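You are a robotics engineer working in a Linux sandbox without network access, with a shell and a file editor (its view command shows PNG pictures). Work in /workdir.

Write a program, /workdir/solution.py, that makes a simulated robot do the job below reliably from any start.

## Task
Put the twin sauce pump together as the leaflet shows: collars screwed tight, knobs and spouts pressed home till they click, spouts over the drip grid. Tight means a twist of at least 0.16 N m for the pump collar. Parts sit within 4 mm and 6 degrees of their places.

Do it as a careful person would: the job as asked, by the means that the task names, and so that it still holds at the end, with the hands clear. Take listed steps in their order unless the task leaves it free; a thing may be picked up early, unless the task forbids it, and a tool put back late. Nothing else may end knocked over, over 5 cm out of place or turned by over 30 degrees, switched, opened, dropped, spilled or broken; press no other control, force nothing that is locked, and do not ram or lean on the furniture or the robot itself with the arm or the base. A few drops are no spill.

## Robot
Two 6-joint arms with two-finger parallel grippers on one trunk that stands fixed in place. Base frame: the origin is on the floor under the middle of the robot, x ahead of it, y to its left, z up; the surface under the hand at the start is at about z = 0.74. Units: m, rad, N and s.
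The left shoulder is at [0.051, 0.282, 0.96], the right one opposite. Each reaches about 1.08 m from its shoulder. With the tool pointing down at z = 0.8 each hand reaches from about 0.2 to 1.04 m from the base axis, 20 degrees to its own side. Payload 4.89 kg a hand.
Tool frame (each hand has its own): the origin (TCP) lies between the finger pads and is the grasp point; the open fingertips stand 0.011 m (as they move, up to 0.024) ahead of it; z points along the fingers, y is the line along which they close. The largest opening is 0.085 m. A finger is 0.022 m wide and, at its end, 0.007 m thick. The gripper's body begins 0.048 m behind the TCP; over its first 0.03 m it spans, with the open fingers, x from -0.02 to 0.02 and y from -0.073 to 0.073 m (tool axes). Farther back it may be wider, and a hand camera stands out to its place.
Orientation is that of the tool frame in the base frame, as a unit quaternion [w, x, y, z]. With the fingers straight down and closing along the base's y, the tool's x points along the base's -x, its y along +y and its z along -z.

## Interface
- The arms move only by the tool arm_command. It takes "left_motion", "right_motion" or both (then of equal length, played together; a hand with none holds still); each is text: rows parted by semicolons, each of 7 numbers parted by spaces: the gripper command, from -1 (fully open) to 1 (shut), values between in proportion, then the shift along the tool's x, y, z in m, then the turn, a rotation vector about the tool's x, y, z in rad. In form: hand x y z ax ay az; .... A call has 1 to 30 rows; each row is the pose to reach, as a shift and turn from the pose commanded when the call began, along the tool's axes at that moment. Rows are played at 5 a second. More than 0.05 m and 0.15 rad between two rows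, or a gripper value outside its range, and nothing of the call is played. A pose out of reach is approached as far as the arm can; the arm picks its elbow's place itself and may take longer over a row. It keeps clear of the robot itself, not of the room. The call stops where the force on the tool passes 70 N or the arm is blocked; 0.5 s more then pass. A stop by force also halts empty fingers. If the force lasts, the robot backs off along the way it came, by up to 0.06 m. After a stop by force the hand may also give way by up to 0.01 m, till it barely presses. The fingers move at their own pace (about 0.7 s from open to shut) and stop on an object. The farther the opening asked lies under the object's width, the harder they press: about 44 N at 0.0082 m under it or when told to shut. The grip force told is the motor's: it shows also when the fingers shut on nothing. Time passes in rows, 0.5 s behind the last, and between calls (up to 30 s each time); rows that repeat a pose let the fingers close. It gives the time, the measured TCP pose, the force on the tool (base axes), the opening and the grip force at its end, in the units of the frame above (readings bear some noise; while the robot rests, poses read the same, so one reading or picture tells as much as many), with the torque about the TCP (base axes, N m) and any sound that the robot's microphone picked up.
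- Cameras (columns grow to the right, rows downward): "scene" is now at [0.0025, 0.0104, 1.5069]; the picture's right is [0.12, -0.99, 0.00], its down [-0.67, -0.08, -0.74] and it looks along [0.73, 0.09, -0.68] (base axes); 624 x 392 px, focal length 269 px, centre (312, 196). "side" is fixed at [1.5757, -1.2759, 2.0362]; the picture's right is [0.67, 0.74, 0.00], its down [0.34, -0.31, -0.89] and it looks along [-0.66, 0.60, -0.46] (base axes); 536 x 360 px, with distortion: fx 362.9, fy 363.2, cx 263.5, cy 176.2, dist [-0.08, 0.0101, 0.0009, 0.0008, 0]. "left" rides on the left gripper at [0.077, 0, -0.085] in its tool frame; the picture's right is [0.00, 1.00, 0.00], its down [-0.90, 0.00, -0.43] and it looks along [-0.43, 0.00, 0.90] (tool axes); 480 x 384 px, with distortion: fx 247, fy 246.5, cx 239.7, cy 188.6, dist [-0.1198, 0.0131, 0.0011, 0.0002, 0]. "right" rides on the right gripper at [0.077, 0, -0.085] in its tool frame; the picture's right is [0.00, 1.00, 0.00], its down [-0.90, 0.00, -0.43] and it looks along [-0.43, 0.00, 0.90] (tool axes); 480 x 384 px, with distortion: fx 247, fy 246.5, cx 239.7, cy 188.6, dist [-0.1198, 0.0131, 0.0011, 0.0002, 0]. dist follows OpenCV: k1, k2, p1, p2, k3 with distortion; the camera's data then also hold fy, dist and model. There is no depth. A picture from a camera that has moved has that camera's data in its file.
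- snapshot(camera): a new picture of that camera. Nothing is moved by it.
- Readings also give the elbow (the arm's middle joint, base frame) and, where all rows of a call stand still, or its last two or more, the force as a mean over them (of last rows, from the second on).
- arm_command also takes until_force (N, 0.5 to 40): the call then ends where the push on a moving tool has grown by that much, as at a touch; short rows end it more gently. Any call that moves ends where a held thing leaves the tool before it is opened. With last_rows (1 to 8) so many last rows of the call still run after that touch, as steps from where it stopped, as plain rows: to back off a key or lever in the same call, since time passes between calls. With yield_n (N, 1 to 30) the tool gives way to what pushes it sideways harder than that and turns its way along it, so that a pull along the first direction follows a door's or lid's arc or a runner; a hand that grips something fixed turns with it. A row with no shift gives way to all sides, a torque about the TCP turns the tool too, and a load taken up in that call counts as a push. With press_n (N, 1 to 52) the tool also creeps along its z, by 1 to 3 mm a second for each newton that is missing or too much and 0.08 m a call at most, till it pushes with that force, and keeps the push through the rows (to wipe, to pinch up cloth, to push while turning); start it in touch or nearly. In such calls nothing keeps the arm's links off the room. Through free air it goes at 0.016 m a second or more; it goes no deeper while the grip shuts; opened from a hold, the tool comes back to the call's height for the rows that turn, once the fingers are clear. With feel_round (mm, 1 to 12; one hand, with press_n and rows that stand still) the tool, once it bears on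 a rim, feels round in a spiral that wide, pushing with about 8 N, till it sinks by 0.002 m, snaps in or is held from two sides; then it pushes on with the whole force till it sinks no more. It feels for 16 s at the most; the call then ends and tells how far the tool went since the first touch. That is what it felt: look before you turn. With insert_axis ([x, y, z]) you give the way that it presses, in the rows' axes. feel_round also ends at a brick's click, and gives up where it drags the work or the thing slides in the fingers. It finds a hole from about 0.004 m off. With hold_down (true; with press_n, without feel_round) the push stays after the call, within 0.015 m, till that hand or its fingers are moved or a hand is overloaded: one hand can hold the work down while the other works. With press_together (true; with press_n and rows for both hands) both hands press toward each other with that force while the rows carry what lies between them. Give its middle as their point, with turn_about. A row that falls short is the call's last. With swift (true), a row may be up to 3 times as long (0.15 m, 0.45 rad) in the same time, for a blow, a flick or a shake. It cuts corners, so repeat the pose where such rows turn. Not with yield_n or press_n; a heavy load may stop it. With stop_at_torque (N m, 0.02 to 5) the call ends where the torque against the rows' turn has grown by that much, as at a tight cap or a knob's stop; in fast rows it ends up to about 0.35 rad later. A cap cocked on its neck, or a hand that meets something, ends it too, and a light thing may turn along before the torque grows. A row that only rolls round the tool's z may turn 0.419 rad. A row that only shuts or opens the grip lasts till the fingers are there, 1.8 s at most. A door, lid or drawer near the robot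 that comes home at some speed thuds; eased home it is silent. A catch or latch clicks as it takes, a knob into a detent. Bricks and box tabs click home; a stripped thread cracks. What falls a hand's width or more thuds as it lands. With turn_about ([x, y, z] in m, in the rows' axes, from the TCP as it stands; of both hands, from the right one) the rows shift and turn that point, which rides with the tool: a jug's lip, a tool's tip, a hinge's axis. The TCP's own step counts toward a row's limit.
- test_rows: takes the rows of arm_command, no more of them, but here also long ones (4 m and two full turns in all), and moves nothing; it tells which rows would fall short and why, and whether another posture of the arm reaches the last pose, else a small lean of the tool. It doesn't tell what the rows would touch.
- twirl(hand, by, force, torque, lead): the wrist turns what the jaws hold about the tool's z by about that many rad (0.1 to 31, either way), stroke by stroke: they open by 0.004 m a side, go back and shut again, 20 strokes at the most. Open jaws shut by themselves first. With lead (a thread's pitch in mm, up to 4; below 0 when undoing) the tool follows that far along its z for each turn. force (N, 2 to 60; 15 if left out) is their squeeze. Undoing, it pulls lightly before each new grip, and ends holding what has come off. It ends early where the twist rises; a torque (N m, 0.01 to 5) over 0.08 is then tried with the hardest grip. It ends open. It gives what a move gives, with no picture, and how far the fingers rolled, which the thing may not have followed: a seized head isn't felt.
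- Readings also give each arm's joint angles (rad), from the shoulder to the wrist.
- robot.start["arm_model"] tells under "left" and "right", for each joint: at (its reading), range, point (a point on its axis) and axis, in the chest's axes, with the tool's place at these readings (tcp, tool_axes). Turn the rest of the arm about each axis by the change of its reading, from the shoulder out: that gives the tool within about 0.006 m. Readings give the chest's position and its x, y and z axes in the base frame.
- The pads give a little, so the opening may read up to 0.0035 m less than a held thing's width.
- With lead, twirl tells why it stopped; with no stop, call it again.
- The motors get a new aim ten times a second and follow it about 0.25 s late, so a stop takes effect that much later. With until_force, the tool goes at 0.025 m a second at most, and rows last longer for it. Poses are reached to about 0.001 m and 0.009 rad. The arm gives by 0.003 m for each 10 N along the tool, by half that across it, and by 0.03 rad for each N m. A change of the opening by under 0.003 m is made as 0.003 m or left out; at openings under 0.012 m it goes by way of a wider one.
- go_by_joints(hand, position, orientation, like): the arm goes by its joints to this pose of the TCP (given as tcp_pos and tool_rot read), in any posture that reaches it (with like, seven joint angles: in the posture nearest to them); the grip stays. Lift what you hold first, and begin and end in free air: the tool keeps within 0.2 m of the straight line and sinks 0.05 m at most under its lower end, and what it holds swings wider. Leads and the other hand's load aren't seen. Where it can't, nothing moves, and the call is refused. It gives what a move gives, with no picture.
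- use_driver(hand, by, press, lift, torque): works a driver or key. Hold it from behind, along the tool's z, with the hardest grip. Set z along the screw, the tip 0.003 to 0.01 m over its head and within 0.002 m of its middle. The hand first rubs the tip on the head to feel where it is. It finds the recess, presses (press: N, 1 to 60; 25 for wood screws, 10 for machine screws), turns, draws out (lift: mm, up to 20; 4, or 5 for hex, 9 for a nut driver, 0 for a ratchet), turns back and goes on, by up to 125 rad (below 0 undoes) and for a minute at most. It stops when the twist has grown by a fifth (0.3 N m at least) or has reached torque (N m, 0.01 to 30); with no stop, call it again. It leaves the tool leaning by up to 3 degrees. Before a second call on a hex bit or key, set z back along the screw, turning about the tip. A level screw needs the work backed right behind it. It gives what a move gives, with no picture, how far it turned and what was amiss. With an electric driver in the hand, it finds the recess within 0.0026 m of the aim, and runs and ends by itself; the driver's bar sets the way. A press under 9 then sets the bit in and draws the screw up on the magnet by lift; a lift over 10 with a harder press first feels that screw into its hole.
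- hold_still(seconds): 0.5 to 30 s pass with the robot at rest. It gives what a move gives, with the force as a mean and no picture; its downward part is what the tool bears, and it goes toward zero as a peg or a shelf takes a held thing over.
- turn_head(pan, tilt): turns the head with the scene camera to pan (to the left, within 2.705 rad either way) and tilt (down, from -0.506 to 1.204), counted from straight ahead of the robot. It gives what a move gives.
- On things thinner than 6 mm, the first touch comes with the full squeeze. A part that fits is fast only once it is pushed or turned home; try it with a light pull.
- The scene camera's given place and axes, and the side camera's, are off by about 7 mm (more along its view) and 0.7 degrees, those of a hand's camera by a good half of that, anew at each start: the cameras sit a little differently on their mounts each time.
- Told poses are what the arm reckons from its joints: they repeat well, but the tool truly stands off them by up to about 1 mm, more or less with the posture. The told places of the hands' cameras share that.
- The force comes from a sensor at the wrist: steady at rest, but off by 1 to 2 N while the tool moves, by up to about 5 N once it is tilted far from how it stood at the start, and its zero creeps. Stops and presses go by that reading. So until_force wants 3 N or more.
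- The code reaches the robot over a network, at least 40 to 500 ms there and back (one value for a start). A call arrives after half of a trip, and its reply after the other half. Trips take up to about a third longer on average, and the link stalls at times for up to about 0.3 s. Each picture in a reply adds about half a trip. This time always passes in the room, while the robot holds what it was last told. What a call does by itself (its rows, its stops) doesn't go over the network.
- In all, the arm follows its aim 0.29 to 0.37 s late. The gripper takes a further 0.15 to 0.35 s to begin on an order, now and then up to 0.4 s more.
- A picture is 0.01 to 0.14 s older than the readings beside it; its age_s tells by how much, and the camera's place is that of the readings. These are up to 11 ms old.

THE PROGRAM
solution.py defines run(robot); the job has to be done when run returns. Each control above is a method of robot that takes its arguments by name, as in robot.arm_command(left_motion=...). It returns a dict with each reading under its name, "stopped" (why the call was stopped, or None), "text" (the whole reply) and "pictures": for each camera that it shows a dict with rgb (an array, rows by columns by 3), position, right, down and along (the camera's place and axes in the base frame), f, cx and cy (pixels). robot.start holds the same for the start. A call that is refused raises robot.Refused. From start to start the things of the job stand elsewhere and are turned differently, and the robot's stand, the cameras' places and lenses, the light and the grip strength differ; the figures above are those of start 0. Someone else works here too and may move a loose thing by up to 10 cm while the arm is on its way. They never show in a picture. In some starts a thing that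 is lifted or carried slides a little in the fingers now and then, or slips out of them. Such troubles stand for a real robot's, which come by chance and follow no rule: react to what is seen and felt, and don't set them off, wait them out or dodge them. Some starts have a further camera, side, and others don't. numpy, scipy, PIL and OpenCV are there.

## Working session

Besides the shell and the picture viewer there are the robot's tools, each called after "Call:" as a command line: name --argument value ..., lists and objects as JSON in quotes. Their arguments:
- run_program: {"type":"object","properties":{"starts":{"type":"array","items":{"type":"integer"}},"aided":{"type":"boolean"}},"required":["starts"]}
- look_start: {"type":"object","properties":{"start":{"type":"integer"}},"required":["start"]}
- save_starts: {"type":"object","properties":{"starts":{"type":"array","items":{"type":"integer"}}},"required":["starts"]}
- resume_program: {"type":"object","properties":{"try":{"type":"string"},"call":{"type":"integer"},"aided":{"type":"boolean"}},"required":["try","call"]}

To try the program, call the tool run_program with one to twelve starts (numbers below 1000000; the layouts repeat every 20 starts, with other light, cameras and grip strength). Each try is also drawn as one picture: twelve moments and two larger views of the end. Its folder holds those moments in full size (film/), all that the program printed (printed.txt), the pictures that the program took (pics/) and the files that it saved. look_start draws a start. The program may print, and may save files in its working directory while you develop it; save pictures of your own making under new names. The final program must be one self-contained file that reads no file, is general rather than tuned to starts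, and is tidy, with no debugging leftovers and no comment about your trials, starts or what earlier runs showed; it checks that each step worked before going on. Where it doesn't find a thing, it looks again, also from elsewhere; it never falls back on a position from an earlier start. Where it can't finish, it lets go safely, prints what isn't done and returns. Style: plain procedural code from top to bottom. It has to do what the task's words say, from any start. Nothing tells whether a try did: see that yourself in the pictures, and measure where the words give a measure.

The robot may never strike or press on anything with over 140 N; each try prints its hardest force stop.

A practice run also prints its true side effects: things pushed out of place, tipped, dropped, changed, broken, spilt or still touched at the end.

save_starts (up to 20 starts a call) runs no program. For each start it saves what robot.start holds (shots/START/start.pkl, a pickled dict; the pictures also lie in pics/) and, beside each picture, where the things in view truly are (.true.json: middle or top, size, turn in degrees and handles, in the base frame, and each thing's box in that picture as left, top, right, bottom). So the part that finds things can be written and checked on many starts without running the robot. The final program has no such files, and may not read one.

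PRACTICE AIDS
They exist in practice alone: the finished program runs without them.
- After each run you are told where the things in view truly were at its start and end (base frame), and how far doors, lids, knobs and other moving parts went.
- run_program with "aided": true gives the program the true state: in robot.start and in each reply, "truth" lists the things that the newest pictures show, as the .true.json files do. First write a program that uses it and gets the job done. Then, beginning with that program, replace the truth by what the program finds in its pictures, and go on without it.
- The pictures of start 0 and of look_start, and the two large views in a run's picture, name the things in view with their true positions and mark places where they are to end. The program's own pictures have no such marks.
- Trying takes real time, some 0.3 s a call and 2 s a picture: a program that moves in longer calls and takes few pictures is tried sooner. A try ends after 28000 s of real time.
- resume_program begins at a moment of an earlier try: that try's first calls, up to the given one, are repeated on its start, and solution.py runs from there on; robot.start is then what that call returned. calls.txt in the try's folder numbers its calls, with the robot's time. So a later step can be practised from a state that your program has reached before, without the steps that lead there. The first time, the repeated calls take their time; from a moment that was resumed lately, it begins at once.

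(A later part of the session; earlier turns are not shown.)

```bash
cd /workdir; cat dev/vis.py dev/fit.py
```

```text
"""Puts the twin sauce pump together in the leaflet's order.

Parts are found by fitting their outlines to the hand cameras' pictures. The station is drawn into reach,
each part is set in under a force guard and checked, and the station is pushed back to where it stood.
"""
import cv2
import numpy as np
from scipy.optimize import least_squares
from scipy.spatial.transform import Rotation as Rot

MM = 0.001
UP = np.array([0.0, 0.0, 1.0])
MOUNT = {'left': np.zeros(6), 'right': np.zeros(6), 'scene': np.zeros(6)}


def turn(vector):
    return Rot.from_rotvec(vector).as_matrix()


def tip_ahead(opening):
    """How far the fingertips stand ahead of the TCP at this opening."""
    return np.sqrt(0.0575 ** 2 - (opening / 2 - 0.0055) ** 2) - 0.033


def tool_pose(reply, hand):
    w, x, y, z = reply[hand + '_tool_rot']
    return np.array(reply[hand + '_tcp_pos']), Rot.from_quat([x, y, z, w]).as_matrix()


def make_view(pic, camera, reply):
    view = dict(camera=camera, rgb=pic['rgb'], image=cv2.GaussianBlur(pic['rgb'].astype(np.float32), (0, 0), 0.7),
                place=np.array(pic['position'], float), axes=np.array([pic['right'], pic['down'], pic['along']], float),
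                focal=np.array([pic['f'], pic.get('fy', pic['f'])]), centre=np.array([pic['cx'], pic['cy']]) - 0.5,
                dist=np.array(pic.get('dist', np.zeros(5)), float), open=np.ones(pic['rgb'].shape[:2], np.float32), maps={})
    if camera != 'scene':
        view['tool'], view['opening'] = tool_pose(reply, camera), reply[camera + '_opening']
    return view


def camera_pose(view, mount=None):
    mount = MOUNT[view['camera']] if mount is None else mount
    return view['place'] + mount[:3] @ view['axes'], turn(-mount[3:]) @ view['axes']


def project(view, points, mount=None):
    place, axes = camera_pose(view, mount)
    q = (points - place) @ axes.T
    depth = np.maximum(q[..., 2], 0.01)
    x, y = np.clip(q[..., 0] / depth, -3, 3), np.clip(q[..., 1] / depth, -3, 3)
    k1, k2, p1, p2, _ = view['dist']
    r2 = x * x + y * y
    gain = 1 + k1 * r2 + k2 * r2 * r2
    bent = np.stack([x * gain + 2 * p1 * x * y + p2 * (r2 + 2 * x * x), y * gain + p1 * (r2 + 2 * y * y) + 2 * p2 * x * y], -1)
    return bent * view['focal'] + view['centre']


def sample(image, pixels):
    flat = pixels.reshape(-1, pixels.shape[-2], 2).astype(np.float32)
    values = cv2.remap(image, flat, None, cv2.INTER_LINEAR, borderMode=cv2.BORDER_REPLICATE)
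    return values.reshape(pixels.shape[:-1] + image.shape[2:])


def in_sight(view, points):
    """Which points lie in the picture and are not behind the camera's own gripper or a thing marked by hide."""
    pixels = project(view, points)
    rows, columns = view['image'].shape[:2]
    seen = (pixels > 3).all(-1) & (pixels < [columns - 4, rows - 4]).all(-1) & (sample(view['open'], pixels) > 0.5)
    if 'tool' in view:
        tcp, axes = view['tool']
        eye, local = (camera_pose(view)[0] - tcp) @ axes, (points - tcp) @ axes
        half, tip = view['opening'] / 2, tip_ahead(view['opening'])
        for x in (-0.012, -0.004, 0.004, 0.0125, 0.02):
            share = (eye[0] - x) / np.maximum(eye[0] - local[..., 0], 1e-6)
            y, z = (eye[k] + share * (local[..., k] - eye[k]) for k in (1, 2))
            back = tip + 0.0015 - z
            finger = (x < 0.015) & (back > 0) & (abs(y) > half - 0.0015) & (abs(y) < half + 0.010 + 0.35 * back)
            links = (back > 0.036) & (abs(y) < 0.08) & ((abs(y) > half - 0.0015 - 0.85 * (back - 0.036)) | (z < -0.045))
            seen &= ~((share < 1) & (finger | links))
    return seen


def outline(shape, eye):
    """Points and tangents (part frame) of the shape's edges as they show from the eye."""
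    points, tangents = [np.zeros((0, 3))], [np.zeros((0, 3))]
    eye = eye / MM
    for kind, *size in shape:
        if kind == 'circle':
            centre, radius, part = np.array(size[0], float), size[1], size[2]
            angle = np.linspace(0, 2 * np.pi, int(np.clip(radius * 3, 24, 56)), endpoint=False)
            out = np.c_[np.cos(angle), np.sin(angle), 0 * angle]
            p, t = centre + radius * out, np.cross(UP, out)
            facing = ((eye - p) * out).sum(1) / np.linalg.norm(eye - p, axis=1)
            near, above = facing > 0.03, np.full(len(p), eye[2] > centre[2])
            keep = {'top': near | above, 'foot': near | ~above, 'far': facing < -0.03, 'upper': above, 'under': ~above}[part]
            p, t = p[keep], t[keep]
        elif kind == 'ball':
            centre, radius = np.array(size[0], float), size[1]
            distance = np.linalg.norm(eye - centre)
            sight = (eye - centre) / distance
            a = np.cross(sight, [0.36, 0.93, 0])
            a /= np.linalg.norm(a)
            angle = np.linspace(0, 2 * np.pi, 40, endpoint=False)[:, None]
            out = np.cos(angle) * a + np.sin(angle) * np.cross(sight, a)
            p = centre + radius * (out * np.sqrt(1 - (radius / distance) ** 2) + sight * radius / distance)
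            t = np.cross(sight, out)
        else:
            a, b = np.array(size[0], float), np.array(size[1], float)
            length = np.linalg.norm(b - a)
            way, count = (b - a) / length, int(np.clip(length / 2.5, 3, 30))
            p = a + (np.arange(count)[:, None] + 0.5) / count * (b - a)
            if size[-1] and (eye - a) @ np.array(size[-1]) <= 0:
                continue
            if kind == 'tube':
                sight = eye - a - ((eye - a) @ way) * way
                distance = max(np.linalg.norm(sight), 1.01 * size[2])
                lean = size[2] / distance
                side = size[2] * np.sqrt(1 - lean ** 2) * np.cross(way, sight / distance)
                p = np.r_[p + side, p - side] + sight * lean ** 2
            t = np.tile(way, (len(p), 1))
        points.append(p)
        tangents.append(t)
    return np.concatenate(points) * MM, np.concatenate(tangents)


def hull_points(thing):
    """Points that span the thing, in the base frame."""
    points = [outline(thing['shape'], eye)[0] for eye in np.array([[1, 0, 1], [-1, 0, 1], [0, 1, 1], [0, -1, 1]])]
    return thing['place'] + np.concatenate(points) @ thing['axes'].T


def bounds(thing):
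    """The middle and the size of the thing's box, in its own frame."""
    points = (hull_points(thing) - thing['place']) @ thing['axes']
    return (points.min(0) + points.max(0)) / 2, np.ptp(points, axis=0)


def middle_of(thing):
    points = hull_points(thing)
    return (points.min(0) + points.max(0)) / 2


def hide(view, things):
    """The same view with these things blanked out."""
    blank = np.zeros(view['open'].shape, np.uint8)
    for thing in things:
        cv2.fillConvexPoly(blank, cv2.convexHull(np.round(project(view, hull_points(thing))).astype(np.int32)), 1)
    return dict(view, open=view['open'] * (cv2.dilate(blank, np.ones((5, 5))) == 0))


def edge_samples(view, shape, place, axes):
    """The shape's visible edge points (part frame), their pixels and their normals in the picture."""
    points, tangents = outline(shape, (camera_pose(view)[0] - place) @ axes)
    if len(points) == 0:
        return points, np.zeros((0, 2)), np.zeros((0, 2))
    world = place + points @ axes.T
    pixels = project(view, world)
    along = project(view, world + MM * tangents @ axes.T) - pixels
    along /= np.linalg.norm(along, axis=1, keepdims=True) + 1e-9
    seen = in_sight(view, world)
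    return points[seen], pixels[seen], np.c_[along[:, 1], -along[:, 0]][seen]


def find_edges(view, pixels, normals, reach):
    """Offset (pixels) and weight of the nearest clear edge along each normal."""
    steps = np.arange(-reach - 1, reach + 1.01, 0.5)
    line = pixels[:, None] + steps[None, :, None] * normals[:, None]
    aside = np.c_[-normals[:, 1], normals[:, 0]][:, None]
    colours = sum(sample(view['image'], line + k * aside) for k in (-1, 0, 1)) / 3
    slope = np.linalg.norm(colours[:, 2:] - colours[:, :-2], axis=2)
    steps = steps[1:-1]
    strength = slope / (slope + 14)
    peak = (slope[:, 1:-1] >= slope[:, :-2]) & (slope[:, 1:-1] > slope[:, 2:])
    merit = peak * strength[:, 1:-1] * np.exp(-0.5 * (steps[1:-1] / reach) ** 2)
    row, best = np.arange(len(pixels)), merit.argmax(1) + 1
    a, b, c = slope[row, best - 1], slope[row, best], slope[row, best + 1]
    offset = steps[best] + 0.25 * np.clip((a - c) / np.minimum(a - 2 * b + c, -1e-6), -1, 1)
    return offset, strength[row, best] * (merit.max(1) > 0) * (b > 3)


def freedom(shift=(0, 0, 0), twist=(0, 0, 0), axes=np.eye(3), lever=np.zeros(3)):
    """The ways a thing may move in a fit, each scaled by its expected size; turns are about a point 'lever' off it."""
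    ways = [np.r_[size * axis, 0, 0, 0] for size, axis in zip(shift, axes.T) if size]
    ways += [size * np.r_[np.cross(lever, axis), axis] for size, axis in zip(twist, axes.T) if size]
    return np.array(ways).reshape(-1, 6)


def refine(views, things, reaches=(5, 3, 2, 1.5, 1.5), with_mount=False):
    """Move the things (and the camera's mount) until their outlines lie on the pictures' edges."""
    camera = views[0]['camera']
    spread = np.array([0.004] * 3 + [0.008] * 3)
    first = np.cumsum([0] + [len(thing['free']) for thing in things])
    state = np.r_[np.zeros(first[-1]), MOUNT[camera] / spread if with_mount else []]
    for reach in reaches:
        slopes, misses, weights = [np.zeros((0, len(state)))], [np.zeros(0)], [np.zeros(0)]
        for k, thing in enumerate(things):
            hits = [np.zeros(0)]
            for view in thing.get('views', views):
                points, pixels, normals = edge_samples(view, thing['shape'], thing['place'], thing['axes'])
                if len(points) < 4:
                    continue
                offset, weight = find_edges(view, pixels, normals, reach)
                arm = points @ thing['axes'].T
                world = thing['place'] + arm
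                across = lambda moved: ((moved - pixels) * normals).sum(1) / 1e-5
                by_shift = np.stack([across(project(view, world + 1e-5 * e)) for e in np.eye(3)], 1)
                slope = np.zeros((len(points), len(state)))
                slope[:, first[k]:first[k + 1]] = np.c_[by_shift, np.cross(arm, by_shift)] @ thing['free'].T
                if with_mount:
                    slope[:, -6:] = np.stack([across(project(view, world, MOUNT[camera] + 1e-5 * e)) for e in np.eye(6)], 1) * spread
                slopes.append(slope)
                misses.append(offset)
                weights.append(weight)
                hits.append(weight * np.exp(-0.5 * (offset / 0.7) ** 2))
            hits = np.concatenate(hits)
            thing['count'], thing['match'] = len(hits), hits.sum() / max(len(hits), 12)
        slope, miss, weight = np.concatenate(slopes), np.concatenate(misses), np.concatenate(weights)
        step = np.zeros(len(state))
        for width in (1.0, 0.6, 0.4, 0.25, 0.25, 0.25):
            trust = (weight / 0.6) ** 2 / (1 + ((miss - slope @ step) / (width * reach)) ** 2) ** 2
            step = np.linalg.solve(slope.T @ (slope * trust[:, None]) + np.eye(len(state)), slope.T @ (miss * trust) - state)
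        state += step
        for k, thing in enumerate(things):
            change = step[first[k]:first[k + 1]] @ thing['free']
            thing['place'], thing['axes'] = thing['place'] + change[:3], turn(change[3:]) @ thing['axes']
        if with_mount:
            MOUNT[camera] = state[-6:] * spread


def edge_field(view, blur):
    """Products of the colour gradients, scaled so that faint and strong edges count much alike."""
    if blur not in view['maps']:
        image = cv2.GaussianBlur(view['rgb'].astype(np.float32), (0, 0), blur)
        gx, gy = (cv2.Sobel(image, -1, *order, scale=(0.5 + blur / 2) / 8) for order in ((1, 0), (0, 1)))
        xx, xy, yy = (gx * gx).sum(2), (gx * gy).sum(2), (gy * gy).sum(2)
        size = np.sqrt(xx + yy) + 1e-3
        view['maps'][blur] = np.dstack([xx - yy, 2 * xy]) / (size * (size + 12))[..., None]
    return view['maps'][blur]


def colour_map(view, colour):
    """How surely each pixel has this colour, once the picture's colour cast is taken out."""
    if colour not in view['maps']:
        logs = np.log(view['image'] + 8)
        tint, bright = logs[..., ::2] - logs[..., 1:2], view['image'].mean(2)
        for width in (0.3, 0.15, 0.1):
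            some = tint[::4, ::4]
            tint = tint - np.median(some[np.linalg.norm(some, axis=2) < width], axis=0)
        red, blue = tint[..., 0], tint[..., 1]
        over = lambda value, low, high: np.clip((value - low) / (high - low), 0, 1).astype(np.float32)
        grey = over(np.hypot(red, blue), 0.35, 0.15)
        relief = abs(logs - cv2.GaussianBlur(logs, (0, 0), 1.5)).mean(2)
        view['maps'].update(busy=over(cv2.GaussianBlur(relief, (0, 0), 2), 0.012, 0.04), red=over(red, 0.25, 0.55), yellow=over(-blue, 0.2, 0.4) * over(red, -0.15, 0),
                            green=over(-red, 0.15, 0.3) * over(-blue, 0.05, 0.2), blue=over(blue - red, 0.3, 0.5) * over(blue, 0.05, 0.15),
                            black=grey * over(bright, 100, 65), white=grey * over(bright, 70, 115), metal=grey * over(bright, 35, 70))
    return view['maps'][colour]


def rate(views, thing, changes, step):
    """Edge and colour agreement of the thing after each of the changes (rows of shift and turn), some 'step' apart."""
    sums, counts = np.zeros((2, len(changes))), np.zeros(2)
    turns = turn(changes[:, 3:]).transpose(0, 2, 1)
    for view in views:
        pitch = step * view['focal'][0] / np.linalg.norm(thing['place'] - view['place'])
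        for colour, shape in [(None, thing['shape'])] + thing['paint']:
            points, _, normals = edge_samples(view, shape, thing['place'], thing['axes'])
            if len(points) == 0:
                continue
            every = len(points) // (30 if colour else 90) + 1
            pixels = project(view, thing['place'] + changes[:, None, :3] + points[::every] @ thing['axes'].T @ turns)
            if colour:
                values = sample(colour_map(view, colour), pixels)
            else:
                nx, ny = normals[::every].T
                values = (sample(edge_field(view, np.clip(round(pitch * 1.2) / 2, 1, 3)), pixels) * np.c_[nx * nx - ny * ny, 2 * nx * ny]).sum(2)
            sums[int(bool(colour))] += (values * sample(view['open'], pixels)).mean(1) * len(points)
            counts[int(bool(colour))] += len(points)
    return sums / np.maximum(counts, [25, 8])[:, None]


def spots(views, thing, ways, most):
    """The best few poses on a grid about the thing's pose; each way is a step (shift and turn) and a count."""
    steps = np.array([step for step, _ in ways])
    grid = np.stack(np.meshgrid(*[np.arange(-count, count + 1) for _, count in ways], indexing='ij'), -1).reshape(-1, len(ways))
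    edges, paint = rate(views, thing, grid @ steps, np.linalg.norm(steps[0, :3]))
    scores, found = (edges + 0.1) * (paint + 0.1), []
    while len(found) < most and scores.max() > -1:
        best = scores.argmax()
        change = grid[best] @ steps
        found.append(dict(thing, place=thing['place'] + change[:3], axes=turn(change[3:]) @ thing['axes'], score=scores[best]))
        scores[abs(grid - grid[best]).max(1) <= 1] = -2
    return found


def best_fit(views, guesses, enough=1):
    """Refine each guess and return the one whose edges and colours agree best with the pictures."""
    for guess in guesses:
        refine(views, [guess], (3, 2, 1.5, 1.5))
        paint = rate(views, guess, np.zeros((1, 6)), 0)[1, 0] if guess['paint'] else 1
        guess['score'] = guess['match'] * paint * min(guess['count'] / enough, 1)
    return max(guesses, key=lambda guess: guess['score'])


def on_table(span, step, swing=0.0, swing_step=0.04):
    count = int(np.ceil(span / step))
    return [(step * np.eye(6)[0], count), (step * np.eye(6)[1], count), (swing_step * np.eye(6)[5], int(np.ceil(swing / swing_step)))]


def locate(views, thing, span, swing=0.0):
    """Search for the thing on its level, up to 'span' from its pose and turned by up to 'swing'."""
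    if span <= 0.02:
        return best_fit(views, spots(views, thing, on_table(span, max(span / 8, 0.001), swing, 0.02), 3))
    offsets = 0.044 * np.arange(-np.ceil(span / 0.044 - 0.5), np.ceil(span / 0.044 - 0.5) + 1)
    tiles = [dict(thing, place=thing['place'] + [x, y, 0]) for x in offsets for y in offsets]
    guesses = [spot for tile in tiles for spot in spots(views, tile, on_table(0.02, 0.004, swing, 0.06), 1)]
    guesses.sort(key=lambda guess: -guess['score'])
    return best_fit(views, [spot for guess in guesses[:6] for spot in spots(views, guess, on_table(0.006, 0.0015, min(swing, 0.04), 0.02), 1)])


def locate_freely(views, thing, attitudes, spot):
    """Search for a thing that lies about the spot in one of the attitudes, on that level or a little above it."""
    corners, (middle, size) = (hull_points(thing) - thing['place']) @ thing['axes'], bounds(thing)
    shifts, guesses = 0.004 * np.eye(6)[:3], []
    for axes in attitudes:
        place = spot - axes @ middle * [1, 1, 0] + (0.007 - (corners @ axes[2]).min()) * UP
        guesses += spots(views, dict(thing, place=place, axes=axes), [(shifts[0], 6), (shifts[1], 6), (1.75 * shifts[2], 1)], 1)
    finer = []
    for guess in sorted(guesses, key=lambda guess: -guess['score'])[:24]:
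        lever = -guess['axes'] @ middle
        turns = freedom(twist=[min(0.006 / size.max(), 0.1)] * 3, lever=lever)
        guess['free'] = freedom((0.003, 0.003, 0.003), (0.1, 0.1, 0.1), lever=lever)
        for _ in range(2):
            guess = spots(views, guess, [(step / 2, 1) for step in shifts] + [(step, 2) for step in turns], 1)[0]
        finer.append(guess)
    return best_fit(views, finer, 90)
```

```bash
cd /workdir; cat dev/shapes.py dev/mot.py; cat dev/xdev.py dev/xdrop.py
```

```text
def circle(z, radius, part='top', at=(0, 0)):
    """A level circle: the top or foot of a wall, its far half, or a hole in an upper or under side."""
    return [('circle', (*at, z), radius, part)]


def wall(start, end, radius, at=(0, 0), facing=None):
    return [('tube', (*at, start), (*at, end), radius, facing)]


def lines(*corners, facing=None):
    """Straight edges; with facing, they show only from that side."""
    return [('line', a, b, facing) for a, b in zip(corners, corners[1:])]


def rectangle(x0, x1, y0, y1, z):
    return lines((x0, y0, z), (x1, y0, z), (x1, y1, z), (x0, y1, z), (x0, y0, z))


def sides(x, y, z, way=0):
    """The four sides of a level rectangle with round corners: all, those facing the eye (way 1) or the others (-1)."""
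    edges = []
    for sign in (1, -1):
        edges += lines((sign * x, 5 - y, z), (sign * x, y - 5, z), facing=way and (way * sign, 0, 0))
        edges += lines((5 - x, sign * y, z), (x - 5, sign * y, z), facing=way and (0, way * sign, 0))
    return edges


def pipe(radius, *corners):
    return [('tube', a, b, radius, None) for a, b in zip(corners, corners[1:])]


# Edges of the parts in mm, from the middle of the foot; x points away from the station's front.
SHAPES = {
    'pan': sides(27, 98.9, 19) + sides(25.7, 96.7, 4.8, -1) + sides(26.6, 98.6, 1.5, 1),
    'grid': rectangle(-23.5, 23.5, -95, 95, 12) + rectangle(-11, 11, -5.8, 5.8, 32),
    'cylinder': circle(88, 22.2) + circle(88, 17, 'upper') + circle(0, 18.5, 'foot') + wall(0, 50, 18.5),
    'ball': [('ball', (0, 0, 12), 7.3)],
    'spring': circle(44, 14, 'far') + circle(1, 14, 'foot') + wall(2, 43, 14),
    'plunger': circle(16, 14.7, 'far') + circle(0, 14.7, 'foot') + wall(0, 16, 14.7) + wall(28, 93, 5.9) + circle(95, 4.9),
    'collar': circle(16, 27.9) + circle(0, 27.9, 'foot') + wall(0, 16, 27.9),
    'ring': circle(14, 11.8) + circle(0, 11.8, 'foot') + wall(0, 14, 11.8),
    'knob': circle(24, 15.1, 'upper') + circle(19.4, 18.9) + circle(11.4, 18.9, 'foot') + wall(11.4, 19.4, 18.9),
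    'sign': lines((-2, 24.7, 12), (-2, 24.7, 42), (-2, -24.7, 42), (-2, -24.7, 12)) + lines((2, 24.7, 42), (2, -24.7, 42)),
    'spout': pipe(5.7, (0, 0, 38), (0, 0, 65), (-4, 0, 72.5), (-11, 0, 76), (-49, 0, 76), (-56, 0, 72.5), (-60, 0, 65), (-60, 0, 55)) + circle(55, 5.7, 'foot', (-60, 0)),
}
# The colour of each part and where on it that colour shows.
PAINTS = {
    'pan': ('black', rectangle(-18, 18, -88, 88, 18)),
    'grid': ('metal', rectangle(-22, 22, -92, 92, 12)),
    'cylinder': ('white', circle(88, 19.8) + circle(12, 17, 'foot') + circle(45, 17, 'foot')),
    'ball': ('metal', [('ball', (0, 0, 12), 4.5)]),
    'spring': ('metal', circle(44, 13) + circle(2, 13, 'foot')),
    'plunger': ('white', circle(16, 11.5, 'foot')),
    'collar': ('black', circle(16, 13) + circle(16, 24)),
    'ring': ('green', circle(14, 9.5)),
    'knob': ('sauce', circle(24, 6) + circle(20, 16)),
    'sign': ('sauce', lines((0, -22, 40), (0, 22, 40)) + lines((0, -22, 34), (0, 22, 34))),
    'spout': ('metal', lines((-10, 0, 77), (-52, 0, 77))),
}
# Further edges and colours that show on a part which has fallen.
BELOW = (0, 0, -1)
FALLEN_EDGES = {
    'cylinder': wall(50, 82, 18.5),
    'grid': rectangle(-11, 11, -5.8, 5.8, 32) * 3,
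    'spring': circle(44, 14, 'upper'),
    'collar': circle(16, 7, 'upper') + circle(0, 21, 'under') + circle(14, 7, 'under'),
    'ring': circle(14, 6.3, 'upper') + circle(0, 6.3, 'under'),
    'knob': circle(0, 12.3, 'under') + circle(0, 6.3, 'under') + wall(8, 0, 12.3, facing=BELOW),
    'sign': lines((-2, 24.7, 12), (-2, 24.7, 0), (-2, -24.7, 0), (-2, -24.7, 12)),
    'spout': wall(3, 38, 5.8) + circle(0, 5.6, 'foot'),
}
LETTERING = lines((-2, -16, 28), (-2, 16, 28), facing=(-1, 0, 0)) + lines((2, -16, 28), (2, 16, 28), facing=(1, 0, 0))
FALLEN_PAINTS = {
    'spring': [('busy', circle(12, 8) + circle(22, 8) + circle(32, 8))],
    'sign': [('busy', LETTERING * 2)],
    'spout': [('metal', lines((0, 0, 5), (0, 0, 60)))],
}
# The spout seen from the side; its two ends count most, as they tell how high it hangs.
SPOUT_PROFILE = wall(1, 45, 5.8) + pipe(5.7, (-16, 0, 76), (-49, 0, 76), (-56, 0, 72.5), (-60, 0, 65), (-60, 0, 55))
SPOUT_PROFILE += (circle(0, 5.6, 'foot') + circle(55, 5.7, 'foot', (-60, 0))) * 3
SAUCE = {'left': 'red', 'right': 'yellow'}
SIDE, OTHER = {'left': 1, 'right': -1}, {'left': 'right', 'right': 'left'}
NECK, SOCKET, SLOT, LEDGE = 50, -8, 96, -68
BODY = lines((105, 130, 134.5), (-25, 130, 134.5), (-25, -130, 134.5), (105, -130, 134.5))
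BODY += lines((-30, 129.5, 13), (-105, 129.5, 13), (-105, -129.5, 13), (-30, -129.5, 13))
FRAME = lines((-97, 101.6, 19.5), (-39, 101.6, 19.5), (-39, -101.6, 19.5), (-97, -101.6, 19.5))
SOCKET_EDGES = wall(137, 148, 10.3) + circle(134.5, 10.3, 'foot') + circle(150.3, 10.3)
BORES = {hand: circle(147, 19.2, 'top', (NECK, 65 * side)) for hand, side in SIDE.items()}
for y in (65, -65):
    BODY += lines((-25.4, y - 37.7, 88.4), (-25.4, y + 37.7, 88.4), (-25.4, y + 37.7, 111.1), (-25.4, y - 37.7, 111.1), (-25.4, y - 37.7, 88.4), facing=(-1, 0, 0))
    BODY += wall(137, 148, 10.3, (SOCKET, y)) + circle(134.5, 10.3, 'foot', (SOCKET, y)) + circle(150.3, 10.3, 'top', (SOCKET, y))
    BODY += rectangle(SLOT - 2.3, SLOT + 2.3, y - 25.8, y + 25.8, 146)
LABELS = [(SAUCE[hand], rectangle(-25.4, -25.4, 65 * side - 33, 65 * side + 33, z)[1:2]) for hand, side in SIDE.items() for z in (91, 108.5)]
TRAY = rectangle(-160, 160, -135, 135, 4)
HOLDERS = {'ball': circle(5, 10), 'sign': rectangle(-6, 6, -29, 29, 10), 'spout': circle(33, 10)}
TABLE, TRAY_FLOOR = 0.740, 0.744
FINGERS = []
for y in (1, -1):
    FINGERS += lines((-10.8, 42.6 * y, -13.5), (-10.8, 42.6 * y, 7.5)) + lines((-8, 42.6 * y, 10.5), (8, 42.6 * y, 10.5))
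    FINGERS += lines((11, 44 * y, -23), (11, 44 * y, 4.5)) + lines((11, 49.2 * y, -23), (11, 49.2 * y, 0)) + lines((11, 44 * y, -26.7), (11, 48.6 * y, -26.7))


DOWN = np.diag([-1.0, 1.0, -1.0])
WIDE, ARM = 0.085, 0.806
STATE = {'opening': {'left': WIDE, 'right': WIDE}, 'aim': {}, 'heard': ''}


def call(control, **arguments):
    reply = STATE['reply'] = getattr(STATE['robot'], control)(**arguments)
    STATE['heard'] += ''.join(line for line in reply['text'].splitlines() if line.startswith('heard'))
    return reply


def look(camera):
    return make_view(STATE['robot'].snapshot(camera=camera)['pictures'][camera], camera, STATE['reply'])


def reading(hand, name):
    return np.array(STATE['reply'][hand + '_' + name])


def where(hand):
    return tool_pose(STATE['reply'], hand)


def aimed(hand):
    """The tool axes last commanded; the measured ones where a stop has made them uncertain."""
    measured = where(hand)[1]
    if hand not in STATE['aim'] or Rot.from_matrix(STATE['aim'][hand].T @ measured).magnitude() > 0.04:
        STATE['aim'][hand] = measured
    return STATE['aim'][hand]


def pointing(yaw=0.0, lean=0.0):
    """Tool axes with the fingers down, turned by yaw and leaning their tips away from the camera."""
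    return turn(yaw * UP) @ turn([0, -lean, 0]) @ DOWN


def yaw_of(axes):
    return np.arctan2(-axes[0, 1], axes[1, 1])


def stretch(hand, place, axes):
    """Distance from shoulder to wrist that this tool pose needs; the arm is straight at 0.817 m."""
    base = np.array(STATE['robot'].start['arm_model'][hand]['point'][0]) + STATE['robot'].start['chest position']
    wrist = place - 0.242 * axes[:, 2] - base
    out = np.sqrt(max(wrist[0] ** 2 + wrist[1] ** 2 - 0.127 ** 2, 1e-6))
    heading = np.arctan2(wrist[1], wrist[0]) + SIDE[hand] * np.arctan2(0.127, out)
    ahead = np.array([np.cos(heading), np.sin(heading), 0])
    link = np.cross(axes[:, 2], np.cross(UP, ahead))
    link /= np.linalg.norm(link)
    return np.hypot(out - 0.1 * link @ ahead, wrist[2] - 0.1 * link[2])


def lean_to_reach(hand, places, yaw, least=0.0, most=1.1):
    """The smallest lean with which the hand reaches all these places, or None."""
    for lean in np.arange(least, most + 0.01, 0.05):
        if all(stretch(hand, place, pointing(yaw, lean)) < ARM for place in places):
            return lean
    return None


def play(rows, **options):
    """Play rows of shifts and turns, given per hand in base axes."""
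    motions, aims = {}, {}
    for hand, steps in rows.items():
        axes, steps = aimed(hand), np.array(steps, float)
        grip = np.clip(1 - 2 * STATE['opening'][hand] / WIDE, -1, 1)
        local = np.c_[steps[:, :3] @ axes, steps[:, 3:] @ axes]
        motions[hand + '_motion'] = '; '.join(' '.join(f'{value:.5f}' for value in (grip, *row)) for row in local)
        aims[hand] = turn(steps[-1, 3:]) @ axes
    reply = call('arm_command', **motions, **options)
    for hand, axes in aims.items():
        turned = np.any(np.abs(np.array(rows[hand])[:, 3:]) > 0.01)
        STATE['aim'][hand] = where(hand)[1] if reply['stopped'] and turned else axes
    return reply


def move_hands(goals, stride=0.035, rest=0, **options):
    """Straight moves that start and end softly; goals holds a place and axes (None: as they are) per hand."""
    for _ in range(6):
        ways = {}
        for hand, (place, axes) in goals.items():
            shift = np.zeros(3) if place is None else place - where(hand)[0]
            twist = np.zeros(3) if axes is None else Rot.from_matrix(axes @ aimed(hand).T).as_rotvec()
            ways[hand] = np.r_[shift, twist]
        count = int(np.ceil(max(max(np.linalg.norm(way[:3]) / stride, np.linalg.norm(way[3:]) / 0.13, 1) for way in ways.values())))
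        paces = np.ones(count) if count < 3 else np.r_[0.35, 0.7, np.ones(count - 2), 0.7, 0.35]
        shares = np.r_[np.cumsum(paces) / paces.sum(), np.ones(rest)]
        reply = play({hand: shares[:30, None] * way for hand, way in ways.items()}, **options)
        if len(shares) <= 30 or reply['stopped']:
            break
    return reply


def move(hand, place=None, axes=None, **options):
    return move_hands({hand: (place, axes)}, **options)


def shift(hand, by, stride=0.01, rest=0, **options):
    """Shift the commanded pose, whatever pushes on the tool."""
    count = int(np.clip(np.ceil(np.linalg.norm(by) / stride), 1, 30 - rest))
    shares = np.r_[np.arange(1, count + 1) / count, np.ones(rest)]
    return play({hand: shares[:, None] * np.r_[by, 0, 0, 0]}, **options)


def settle(hand, goal, point=np.zeros(3), within=0.0003):
    """Take out what is left of the arm's error, for a point that rides with the tool."""
    for gain in (1, 0.9, 0.7, 0.6, 0.6):
        here, axes = where(hand)
        miss = goal - here - axes @ point
        if np.linalg.norm(miss * [1, 1, 0.4]) < within:
            break
        shift(hand, gain * miss)


def set_jaws(hand, opening):
    STATE['opening'][hand] = opening
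    play({hand: np.zeros((2, 6))})
    return float(reading(hand, 'opening'))


def within_reach(hand, place, axes):
    """The place, or one nearer to the robot where the arm is too short for it."""
    for _ in range(30):
        place = place - [0.01 * (stretch(hand, place, axes) > ARM), 0, 0]
    return place


def travel(hand, place, axes, height):
    """Go to the pose by way of this height; tells whether nothing stopped the hand."""
    for corner, facing in ((where(hand)[0], aimed(hand)), (place, axes)):
        corner = within_reach(hand, np.r_[corner[:2], max(height, corner[2])], facing)
        needed = min(np.linalg.norm(corner - where(hand)[0]), np.linalg.norm(corner - place)) > 0.003
        if needed and move(hand, corner, facing)['stopped']:
            return False
    return not move(hand, place, axes)['stopped']


def feel_down(hand, by, stride=0.004):
    """Lower the tool gently; tells whether it has touched something."""
    return bool(shift(hand, -by * UP, stride=stride, until_force=5)['stopped'])


def press(hand, force, **options):
    """Push straight down with this force."""
    axes = aimed(hand)
    lean = {'insert_axis': (-UP @ axes).tolist()} if axes[2, 2] > -0.999 else {}
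    return play({hand: np.zeros((6, 6))}, press_n=force, **lean, **options)


# ---- dev logging
import pickle, re, time, traceback, os
N = [0]; CALLS = [0]; LOG = open('log.txt', 'w'); TRUTH = [None]
def log(*a): print(*a, file=LOG, flush=True)
def rv(R): return np.round(np.degrees(Rot.from_matrix(R).as_rotvec()), 1)
def mm(p): return np.round(np.asarray(p) / MM, 1)
def slim(): return {k: v for k, v in WORLD.items() if k != 'overviews'}
def look(camera):
    reply = STATE['robot'].snapshot(camera=camera)
    N[0] += 1; CALLS[0] += 1
    pic = dict(reply['pictures'][camera])
    pic['rgb'] = cv2.imencode('.png', pic['rgb'])[1]
    pickle.dump(dict(pic=pic, cam=camera, mount={k: v.copy() for k, v in MOUNT.items()}, truth=reply.get('truth'), world=slim(), r={k: v for k, v in STATE['reply'].items() if k not in ('pictures', 'truth')}), open(f'v{N[0]:03d}.pkl', 'wb'))
    TRUTH[0] = reply.get('truth')
    log(f'   look v{N[0]:03d}', camera, 'call', CALLS[0])
    return make_view(reply['pictures'][camera], camera, STATE['reply'])
def truth_near(name, place):
    c = [t for t in TRUTH[0] or [] if name in t['name'].split()]
    if not c: return ''
    t = min(c, key=lambda t: np.linalg.norm(np.array(t['centre']) - place))
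    return f"| true {t['centre']} yaw {t['yaw']} tilt {t['tilt']} z {t['foot_top_z']}"
_call = call
def call(control, **a):
    r = _call(control, **a); CALLS[0] += 1
    extra = [l for l in r['text'].split('\n') if not re.match(r'(time_s|left|right|chest|head |stopped|stops so)', l)]
    hands = [h for h in SIDE if h + '_motion' in a or a.get('hand') == h]
    opts = {k: v for k, v in a.items() if 'motion' not in k}
    if 'left the tool' in (r['stopped'] or ''): print('SLIP call', CALLS[0], [mm(r[h + '_tcp_pos']) for h in hands], r['stopped'][:30])
    if r['stopped'] or extra or opts:
        for h in hands:
            log('    ', CALLS[0], h, opts, mm(r[h + '_tcp_pos']), 'F', r[h + '_force'], 'o', r[h + '_opening'], 'g', r[h + '_finger_force'], (r['stopped'] or '')[:110], extra or '')
    return r
def wrap(name, after=None, before=None):
    f = globals()[name]
    def g(*a, **k):
        if before: before(*a, **k)
        out = f(*a, **k)
        if after: after(out, *a, **k)
        return out
    globals()[name] = g
def desc(t): return f"{mm(t['place'])} {rv(t['axes'])} s {t.get('score', 0):.2f} m {t['match']:.2f} n {t['count']}"
wrap('locate', lambda t, views, thing, span, *a: None if QUIET[0] else log('    locate', t.get('name', 'station' if len(t['shape']) > 6 else 'tray'), span, desc(t), truth_near(t.get('name', 'station'), t['place'])))
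QUIET = [0]
wrap('calibrate', lambda ok, hand, v: (QUIET.__setitem__(0, 0), log('mount', hand, ok, mm(MOUNT[hand]))), lambda *a: QUIET.__setitem__(0, 1))
def save_state(hand, name):
    log('STEP', hand, name, 'call', CALLS[0], 't', STATE['reply']['time_s'])
    pickle.dump(dict(world=slim(), mount=MOUNT, state={k: STATE[k] for k in ('opening', 'aim', 'heard')}, calls=CALLS[0]), open(f'state_{hand}_{name}.pk', 'wb'))
wrap('fit_part', None, save_state)
wrap('push_station_back', None, lambda: save_state('push', 'back'))
wrap('take', lambda held, hand, name: log('  take', None if held is None else f"{mm(held['place'])} o {reading(hand, 'opening')} {rv(aimed(hand) @ DOWN)}"))
def _ha(hand, held, part):
    p = in_hand(hand, held); d = mm(part['place'] - p['place']); r = rv(part['axes'] @ p['axes'].T)
    log('  hold_as', d, r, f"s {part.get('score', 0):.2f}", truth_near(held['name'], p['place']))
    if held['name'] != 'spout' or abs(d[2]) > 4: print('slide', hand, held['name'], d)
wrap('hold_as', None, _ha)
def tilt(t): return round(np.degrees(np.arccos(np.clip(t['axes'][2, 2], -1, 1))))
wrap('locate_freely', lambda t, views, thing, att, spot: log('    FREE', t['name'], 'spot', mm(spot), len(views), 'mid', mm(t['place'] + t['axes'] @ bounds(t)[0]), 'tilt', tilt(t), f"s {t['score']:.2f} n {t['count']}", truth_near(t['name'], t['place'])))
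wrap('changed_spots', lambda s, *a: log('    CHANGED', [mm(p).tolist() for p in s]))
wrap('plan_grip', lambda g, hand, part: log('    plan', mm(g['tips']), 'yaw', round(yaw_of(g['axes']), 2), 'lean', round(g['lean'], 2), 'slant', round(np.arccos(min(1, -g['axes'][2, 2])), 2), 'merit', mm(g['merit'])) if 'fallen' in part else None)
wrap('set_down', None, lambda hand, held: log('  SETDOWN', round(held['grip']['lean'], 2)))
wrap('put_back', None, lambda hand, held: holds(hand, held['grip']) and (log('  PUTBACK'), print('put back', hand, held['name'])))
wrap('overview', lambda v, hand: log('  overview'))
wrap('foot_height', lambda z, hand, held: log('      foot', mm((in_hand(hand, held)['place'] - WORLD['station'][hand]['place']) @ WORLD['station'][hand]['axes'])) if LAST.get('c') != CALLS[0] and not LAST.update(c=CALLS[0]) else None)
LAST = {}
wrap('seated', lambda ok, hand, name: (log('  SEATED', hand, name, ok), ok or PROBE[0] or print('not seated', hand, name)))
PROBE = [0]
wrap('working_place', lambda p: log('goal', mm(p)))
wrap('search_part', None, lambda hand, name, handled: (log('  SEARCH', hand, name, handled), print('search', hand, name)))
_run = run
def run(robot):
    try:
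        _run(robot)
    except Exception:
        traceback.print_exc(file=LOG); print(traceback.format_exc()[-600:])
    log('END', CALLS[0], STATE['reply']['time_s'])

# ---- dev: forced drops
DROP = {'rows': None, 'rng': None, 'steps': []}
_call2 = call
def call(control, **a):
    if control == 'arm_command' and DROP['rows'] is not None and DROP['armed']() and DROP['hand'] + '_motion' in a:
        key = DROP['hand'] + '_motion'
        rows = a[key].split('; ')
        if DROP['rows'] < len(rows):
            k = DROP['rows']; DROP['rows'] = None
            a = {key: '; '.join(r if i < k else '-1 ' + r.split(' ', 1)[1] for i, r in enumerate(rows[:k + 4]))}
            _call2(control, **a)
            _call2(control, **{key: '-1 0 0 0 0 0 0; -1 0 0 0 0 0 0; -1 0 0 0 0 0 0'})
            r = _call2(control, **{key: rows[0].split(' ')[0] + ' 0 0 0 0 0 0'})
            STATE['aim'].pop(DROP['hand'], None)
            log('  DROPPED at', mm(where(DROP['hand'])[0]))
            r = STATE['reply'] = dict(r, stopped='stopped: the held thing left the tool')
            return r
        DROP['rows'] -= len(rows)
    return _call2(control, **a)
def arm_drop(hand, name, most=28):
    DROP.update(hand=hand, rows=int(DROP['rng'].integers(2, most)), armed=lambda: reading(hand, 'finger_force') > 15 and holds(hand, {'width': GRIPS[name][1] * MM}))
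BROKEN = set()
CHAIN = ('cylinder', 'ball', 'spring', 'plunger', 'collar', 'ring', 'knob')
_fp3 = fit_part
def fit_part(hand, name):
    if DROP['rng'] is None:
        DROP['rng'] = np.random.default_rng(int(STATE['robot'].start['pictures']['scene']['rgb'].astype(int).sum()))
        w = np.array([WEIGHT.get(n, 1) for h, n in STEPS], float)
        DROP['steps'] = [STEPS[k] for k in DROP['rng'].choice(len(STEPS), NDROP, False, w / w.sum())]
    if (hand in BROKEN and name in CHAIN) or ('pan' in BROKEN and name == 'grid'):
        return
    t0 = STATE['reply']['time_s']
    if (hand, name) in DROP['steps']: arm_drop(hand, name)
    try:
        _fp3(hand, name)
        if (hand, name) in DROP['steps']: print('drop', hand, name, 'ok' if DROP['rows'] is None else 'none', round(STATE['reply']['time_s'] - t0))
    except Exception as e:
        traceback.print_exc(file=LOG); print('drop', hand, name, 'FAILED', e); log('FAILED', e)
        BROKEN.add(hand if name in CHAIN[:5] else name)
    DROP['rows'] = None
NDROP, WEIGHT = 7, {'ball': 0.6}
```

```bash
cd /workdir/dev; cat lib.py; cat g22.py; cat g26.py; cat lq.sh lg.sh; ls ..; ls ../tries 2>/dev/null | tail -20
```

```text
exec(open('pf.py').read())
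def cases(run='021'):
    out=[]
    for d in sorted(glob.glob(f'/workdir/runs/{run}_*')):
        cur=None
        for l in open(d+'/log.txt'):
            f=lambda s:np.array(s.replace(',',' ').split(),float)
            a=re.findall(r'\[([^\]]*)\]',l)
            if l.startswith('STEP'): cur=dict(d=d,hand=l.split()[1],name=l.split()[2],views=[],drop=False,c=None)
            elif l.startswith('  DROPPED'): cur['drop']=True; cur['at']=f(a[0])*MM; out.append(cur)
            elif 'look v' in l and cur and cur['drop']: cur['views'].append(int(l.split()[1][1:]))
            elif l.startswith('  LIES'): cur['c']=f(a[0]); cur['tilt']=int(re.search(r'\] \S+ (\d+) \[',l).group(1)); cur['yaw']=float(re.search(r'\] (\S+) \d+ \[',l).group(1))
    return out
def crop(v,c,half=0.055,size=260):
    px=project(v,np.array([c]))[0]; h=half*v['focal'][0]/np.linalg.norm(c-v['place']); s=size/2/h
    M=np.array([[-s,0,size/2+s*px[0]],[0,-s,size/2+s*px[1]]])
    return cv2.warpAffine(v['rgb'],M,(size,size),flags=cv2.INTER_CUBIC)
def tagged(d,tag):
    out=[];on=None
    for l in open(d+'/log.txt'):
        if l.startswith('STEP'): cur=tuple(l.split()[1:3])
        if l.startswith(tag): on=l
        elif on and 'look v' in l: out.append((int(l.split()[1][1:]),cur,on)); on=None
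    return out
exec(open('lib.py').read())
def searches(d):
    """first searches of each step: list of dict(hand,name,before,first,now,free=[(spot,views,line)])"""
    out=[]; looks=[]; first={}; S=None
    for l in open(d+'/log.txt'):
        if l.startswith('STEP'): hand,name=l.split()[1:3]; before=None; S=None; count=0
        elif 'look v' in l: looks.append(int(l.split()[1][1:]))
        elif l.startswith('  overview'):
            if before is None: before=looks[-1]; first.setdefault(hand,before)
            elif S is not None: S['now']=looks[-1]
        elif l.startswith('  SEARCH'):
            count+=1; S=dict(d=d,hand=hand,name=name,before=before,first=first[hand],now=None,free=[],count=count); out.append(S)
        elif l.startswith('    FREE') and S is not None:
            S['free'].append(dict(spot=np.array(re.search(r'spot \[(.*?)\]',l).group(1).split(),float)*MM,views=looks[-4:],line=l.strip()))
    return out
def round_views(S,f):
    vs=[lv(n,S['d']) for n in f['views']]; WORLD.update(vs[0]['D']['world']); hand,name=S['hand'],S['name']
    known = other_parts(hand, name) + [seated_part(*step) for step in WORLD['fitted'] if step[1] == name]
    known += [dict(shape=SOCKET_EDGES, place=seat(own, 'spout', 0), axes=np.eye(3)) for own in SIDE if name == 'ball']
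    free=[v for v in vs if not behind_station(hand,v,f['spot']+0.01*UP)]
    return [hide(v,known) for v in free or vs]
if __name__=='__main__':
    k=int(sys.argv[1]); all_=[S for d in sorted(glob.glob('/workdir/runs/026_*')) for S in searches(d) if S['count']==1 and S['now']]
    print(len(all_),sum(len(S['free']) for S in all_),flush=True)
    mine=all_[k::2]
    for S in mine:
        for f in S['free']:
            t=locate_freely(round_views(S,f),fallen_part(S['hand'],S['name']),attitudes(S['name']),f['spot'])
            f['fit']={q:t[q] for q in ('place','axes','score','count','match')}
        pickle.dump(mine,open(f'free{k}.pk','wb'))
__name__='x'
exec(open('g22.py').read())
def change_at(before, now, points):
    old, new = (np.log(view['image'] + 15) for view in (before, now))
    new = sample(new - np.median(new - old, axis=(0, 1)), project(now, points))
    low, high = (sample(spread(old, np.ones((3, 3))), project(before, points)) for spread in (cv2.erode, cv2.dilate))
    return np.clip(np.maximum(new - high, low - new).max(-1) / 0.15 - 0.5, 0, 1)
for S in pickle.load(open('free0.pk','rb'))+pickle.load(open('free1.pk','rb')):
    if 'fit' not in S['free'][-1]: continue
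    hand,name=S['hand'],S['name']
    b,n,f0=lv(S['before'],S['d']),lv(S['now'],S['d']),lv(S['first'],S['d']); WORLD.update(n['D']['world'])
    out=[]
    for f in S['free']:
        t=dict(fallen_part(hand,name),**f['fit']); mid=t['place']+t['axes']@bounds(t)[0]
        P=hull_points(t); vis=in_sight(n,P)&~behind_station(hand,n,P+0.01*UP)
        m=re.search(r'true \[(.*?)\]',f['line']); T=np.array(m.group(1).split(','),float) if m else None
        ok=T is not None and np.linalg.norm(T-mid)<0.012
        c=change_at(b,n,P[None])[0]
        out.append(f"{'*' if ok else ' '}{t['score']:.2f}/{c[vis].mean() if vis.sum()>5 else -1:.2f}")
    print(S['d'][-1],hand[0],name.ljust(8),' '.join(out))
# usage: lq.sh run_dir "hand name" [lines]
sed -n "/^STEP $2/,/^FAILED\|^END/p" /workdir/runs/$1/log.txt | awk 'NR>1 && /^STEP/{exit} {print}' | sed -n '/DROPPED\|SEARCH/,$p' | grep -v "look v\|^  File\|^Traceback\|~~\|\^^\|overview\|locate station\|locate tray\| 0.15 \[" | grep -v "uf5.*[0-9]  $\|'until_force': 5}.* g [0-9.]*  $" | awk '/plan/{p=$0;next} {if(p&&/take|STOP|stopped/){print p;p=""} print}' | sed -e "s/stopped in row [0-9]* ([a-z ]*): .*/STOP /" -e "s/{'until_force': \([0-9]\)}/uf\1/" -e "s/'insert_axis': \[[^]]*\]//" -e "s/ z \[.*//" -e "s/FREE [a-z]* spot/FREE/" | tr -s ' ' | cut -c1-${W:-150} | head -${3:-40}
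# usage: lg.sh run_dir from-pattern to-pattern
sed -n "/$2/,/$3/p" /workdir/runs/$1/log.txt | grep -v "look v" | sed -e "s/stopped in row.*//" -e "s/{'until_force': \([0-9]\)}/uf\1/" -e "s/'insert_axis': \[[^]]*\]//" | cut -c1-${W:-200}
bak
dev
mk.sh
pics
runs
shots
show.py
show2.py
solution.py
start0
```

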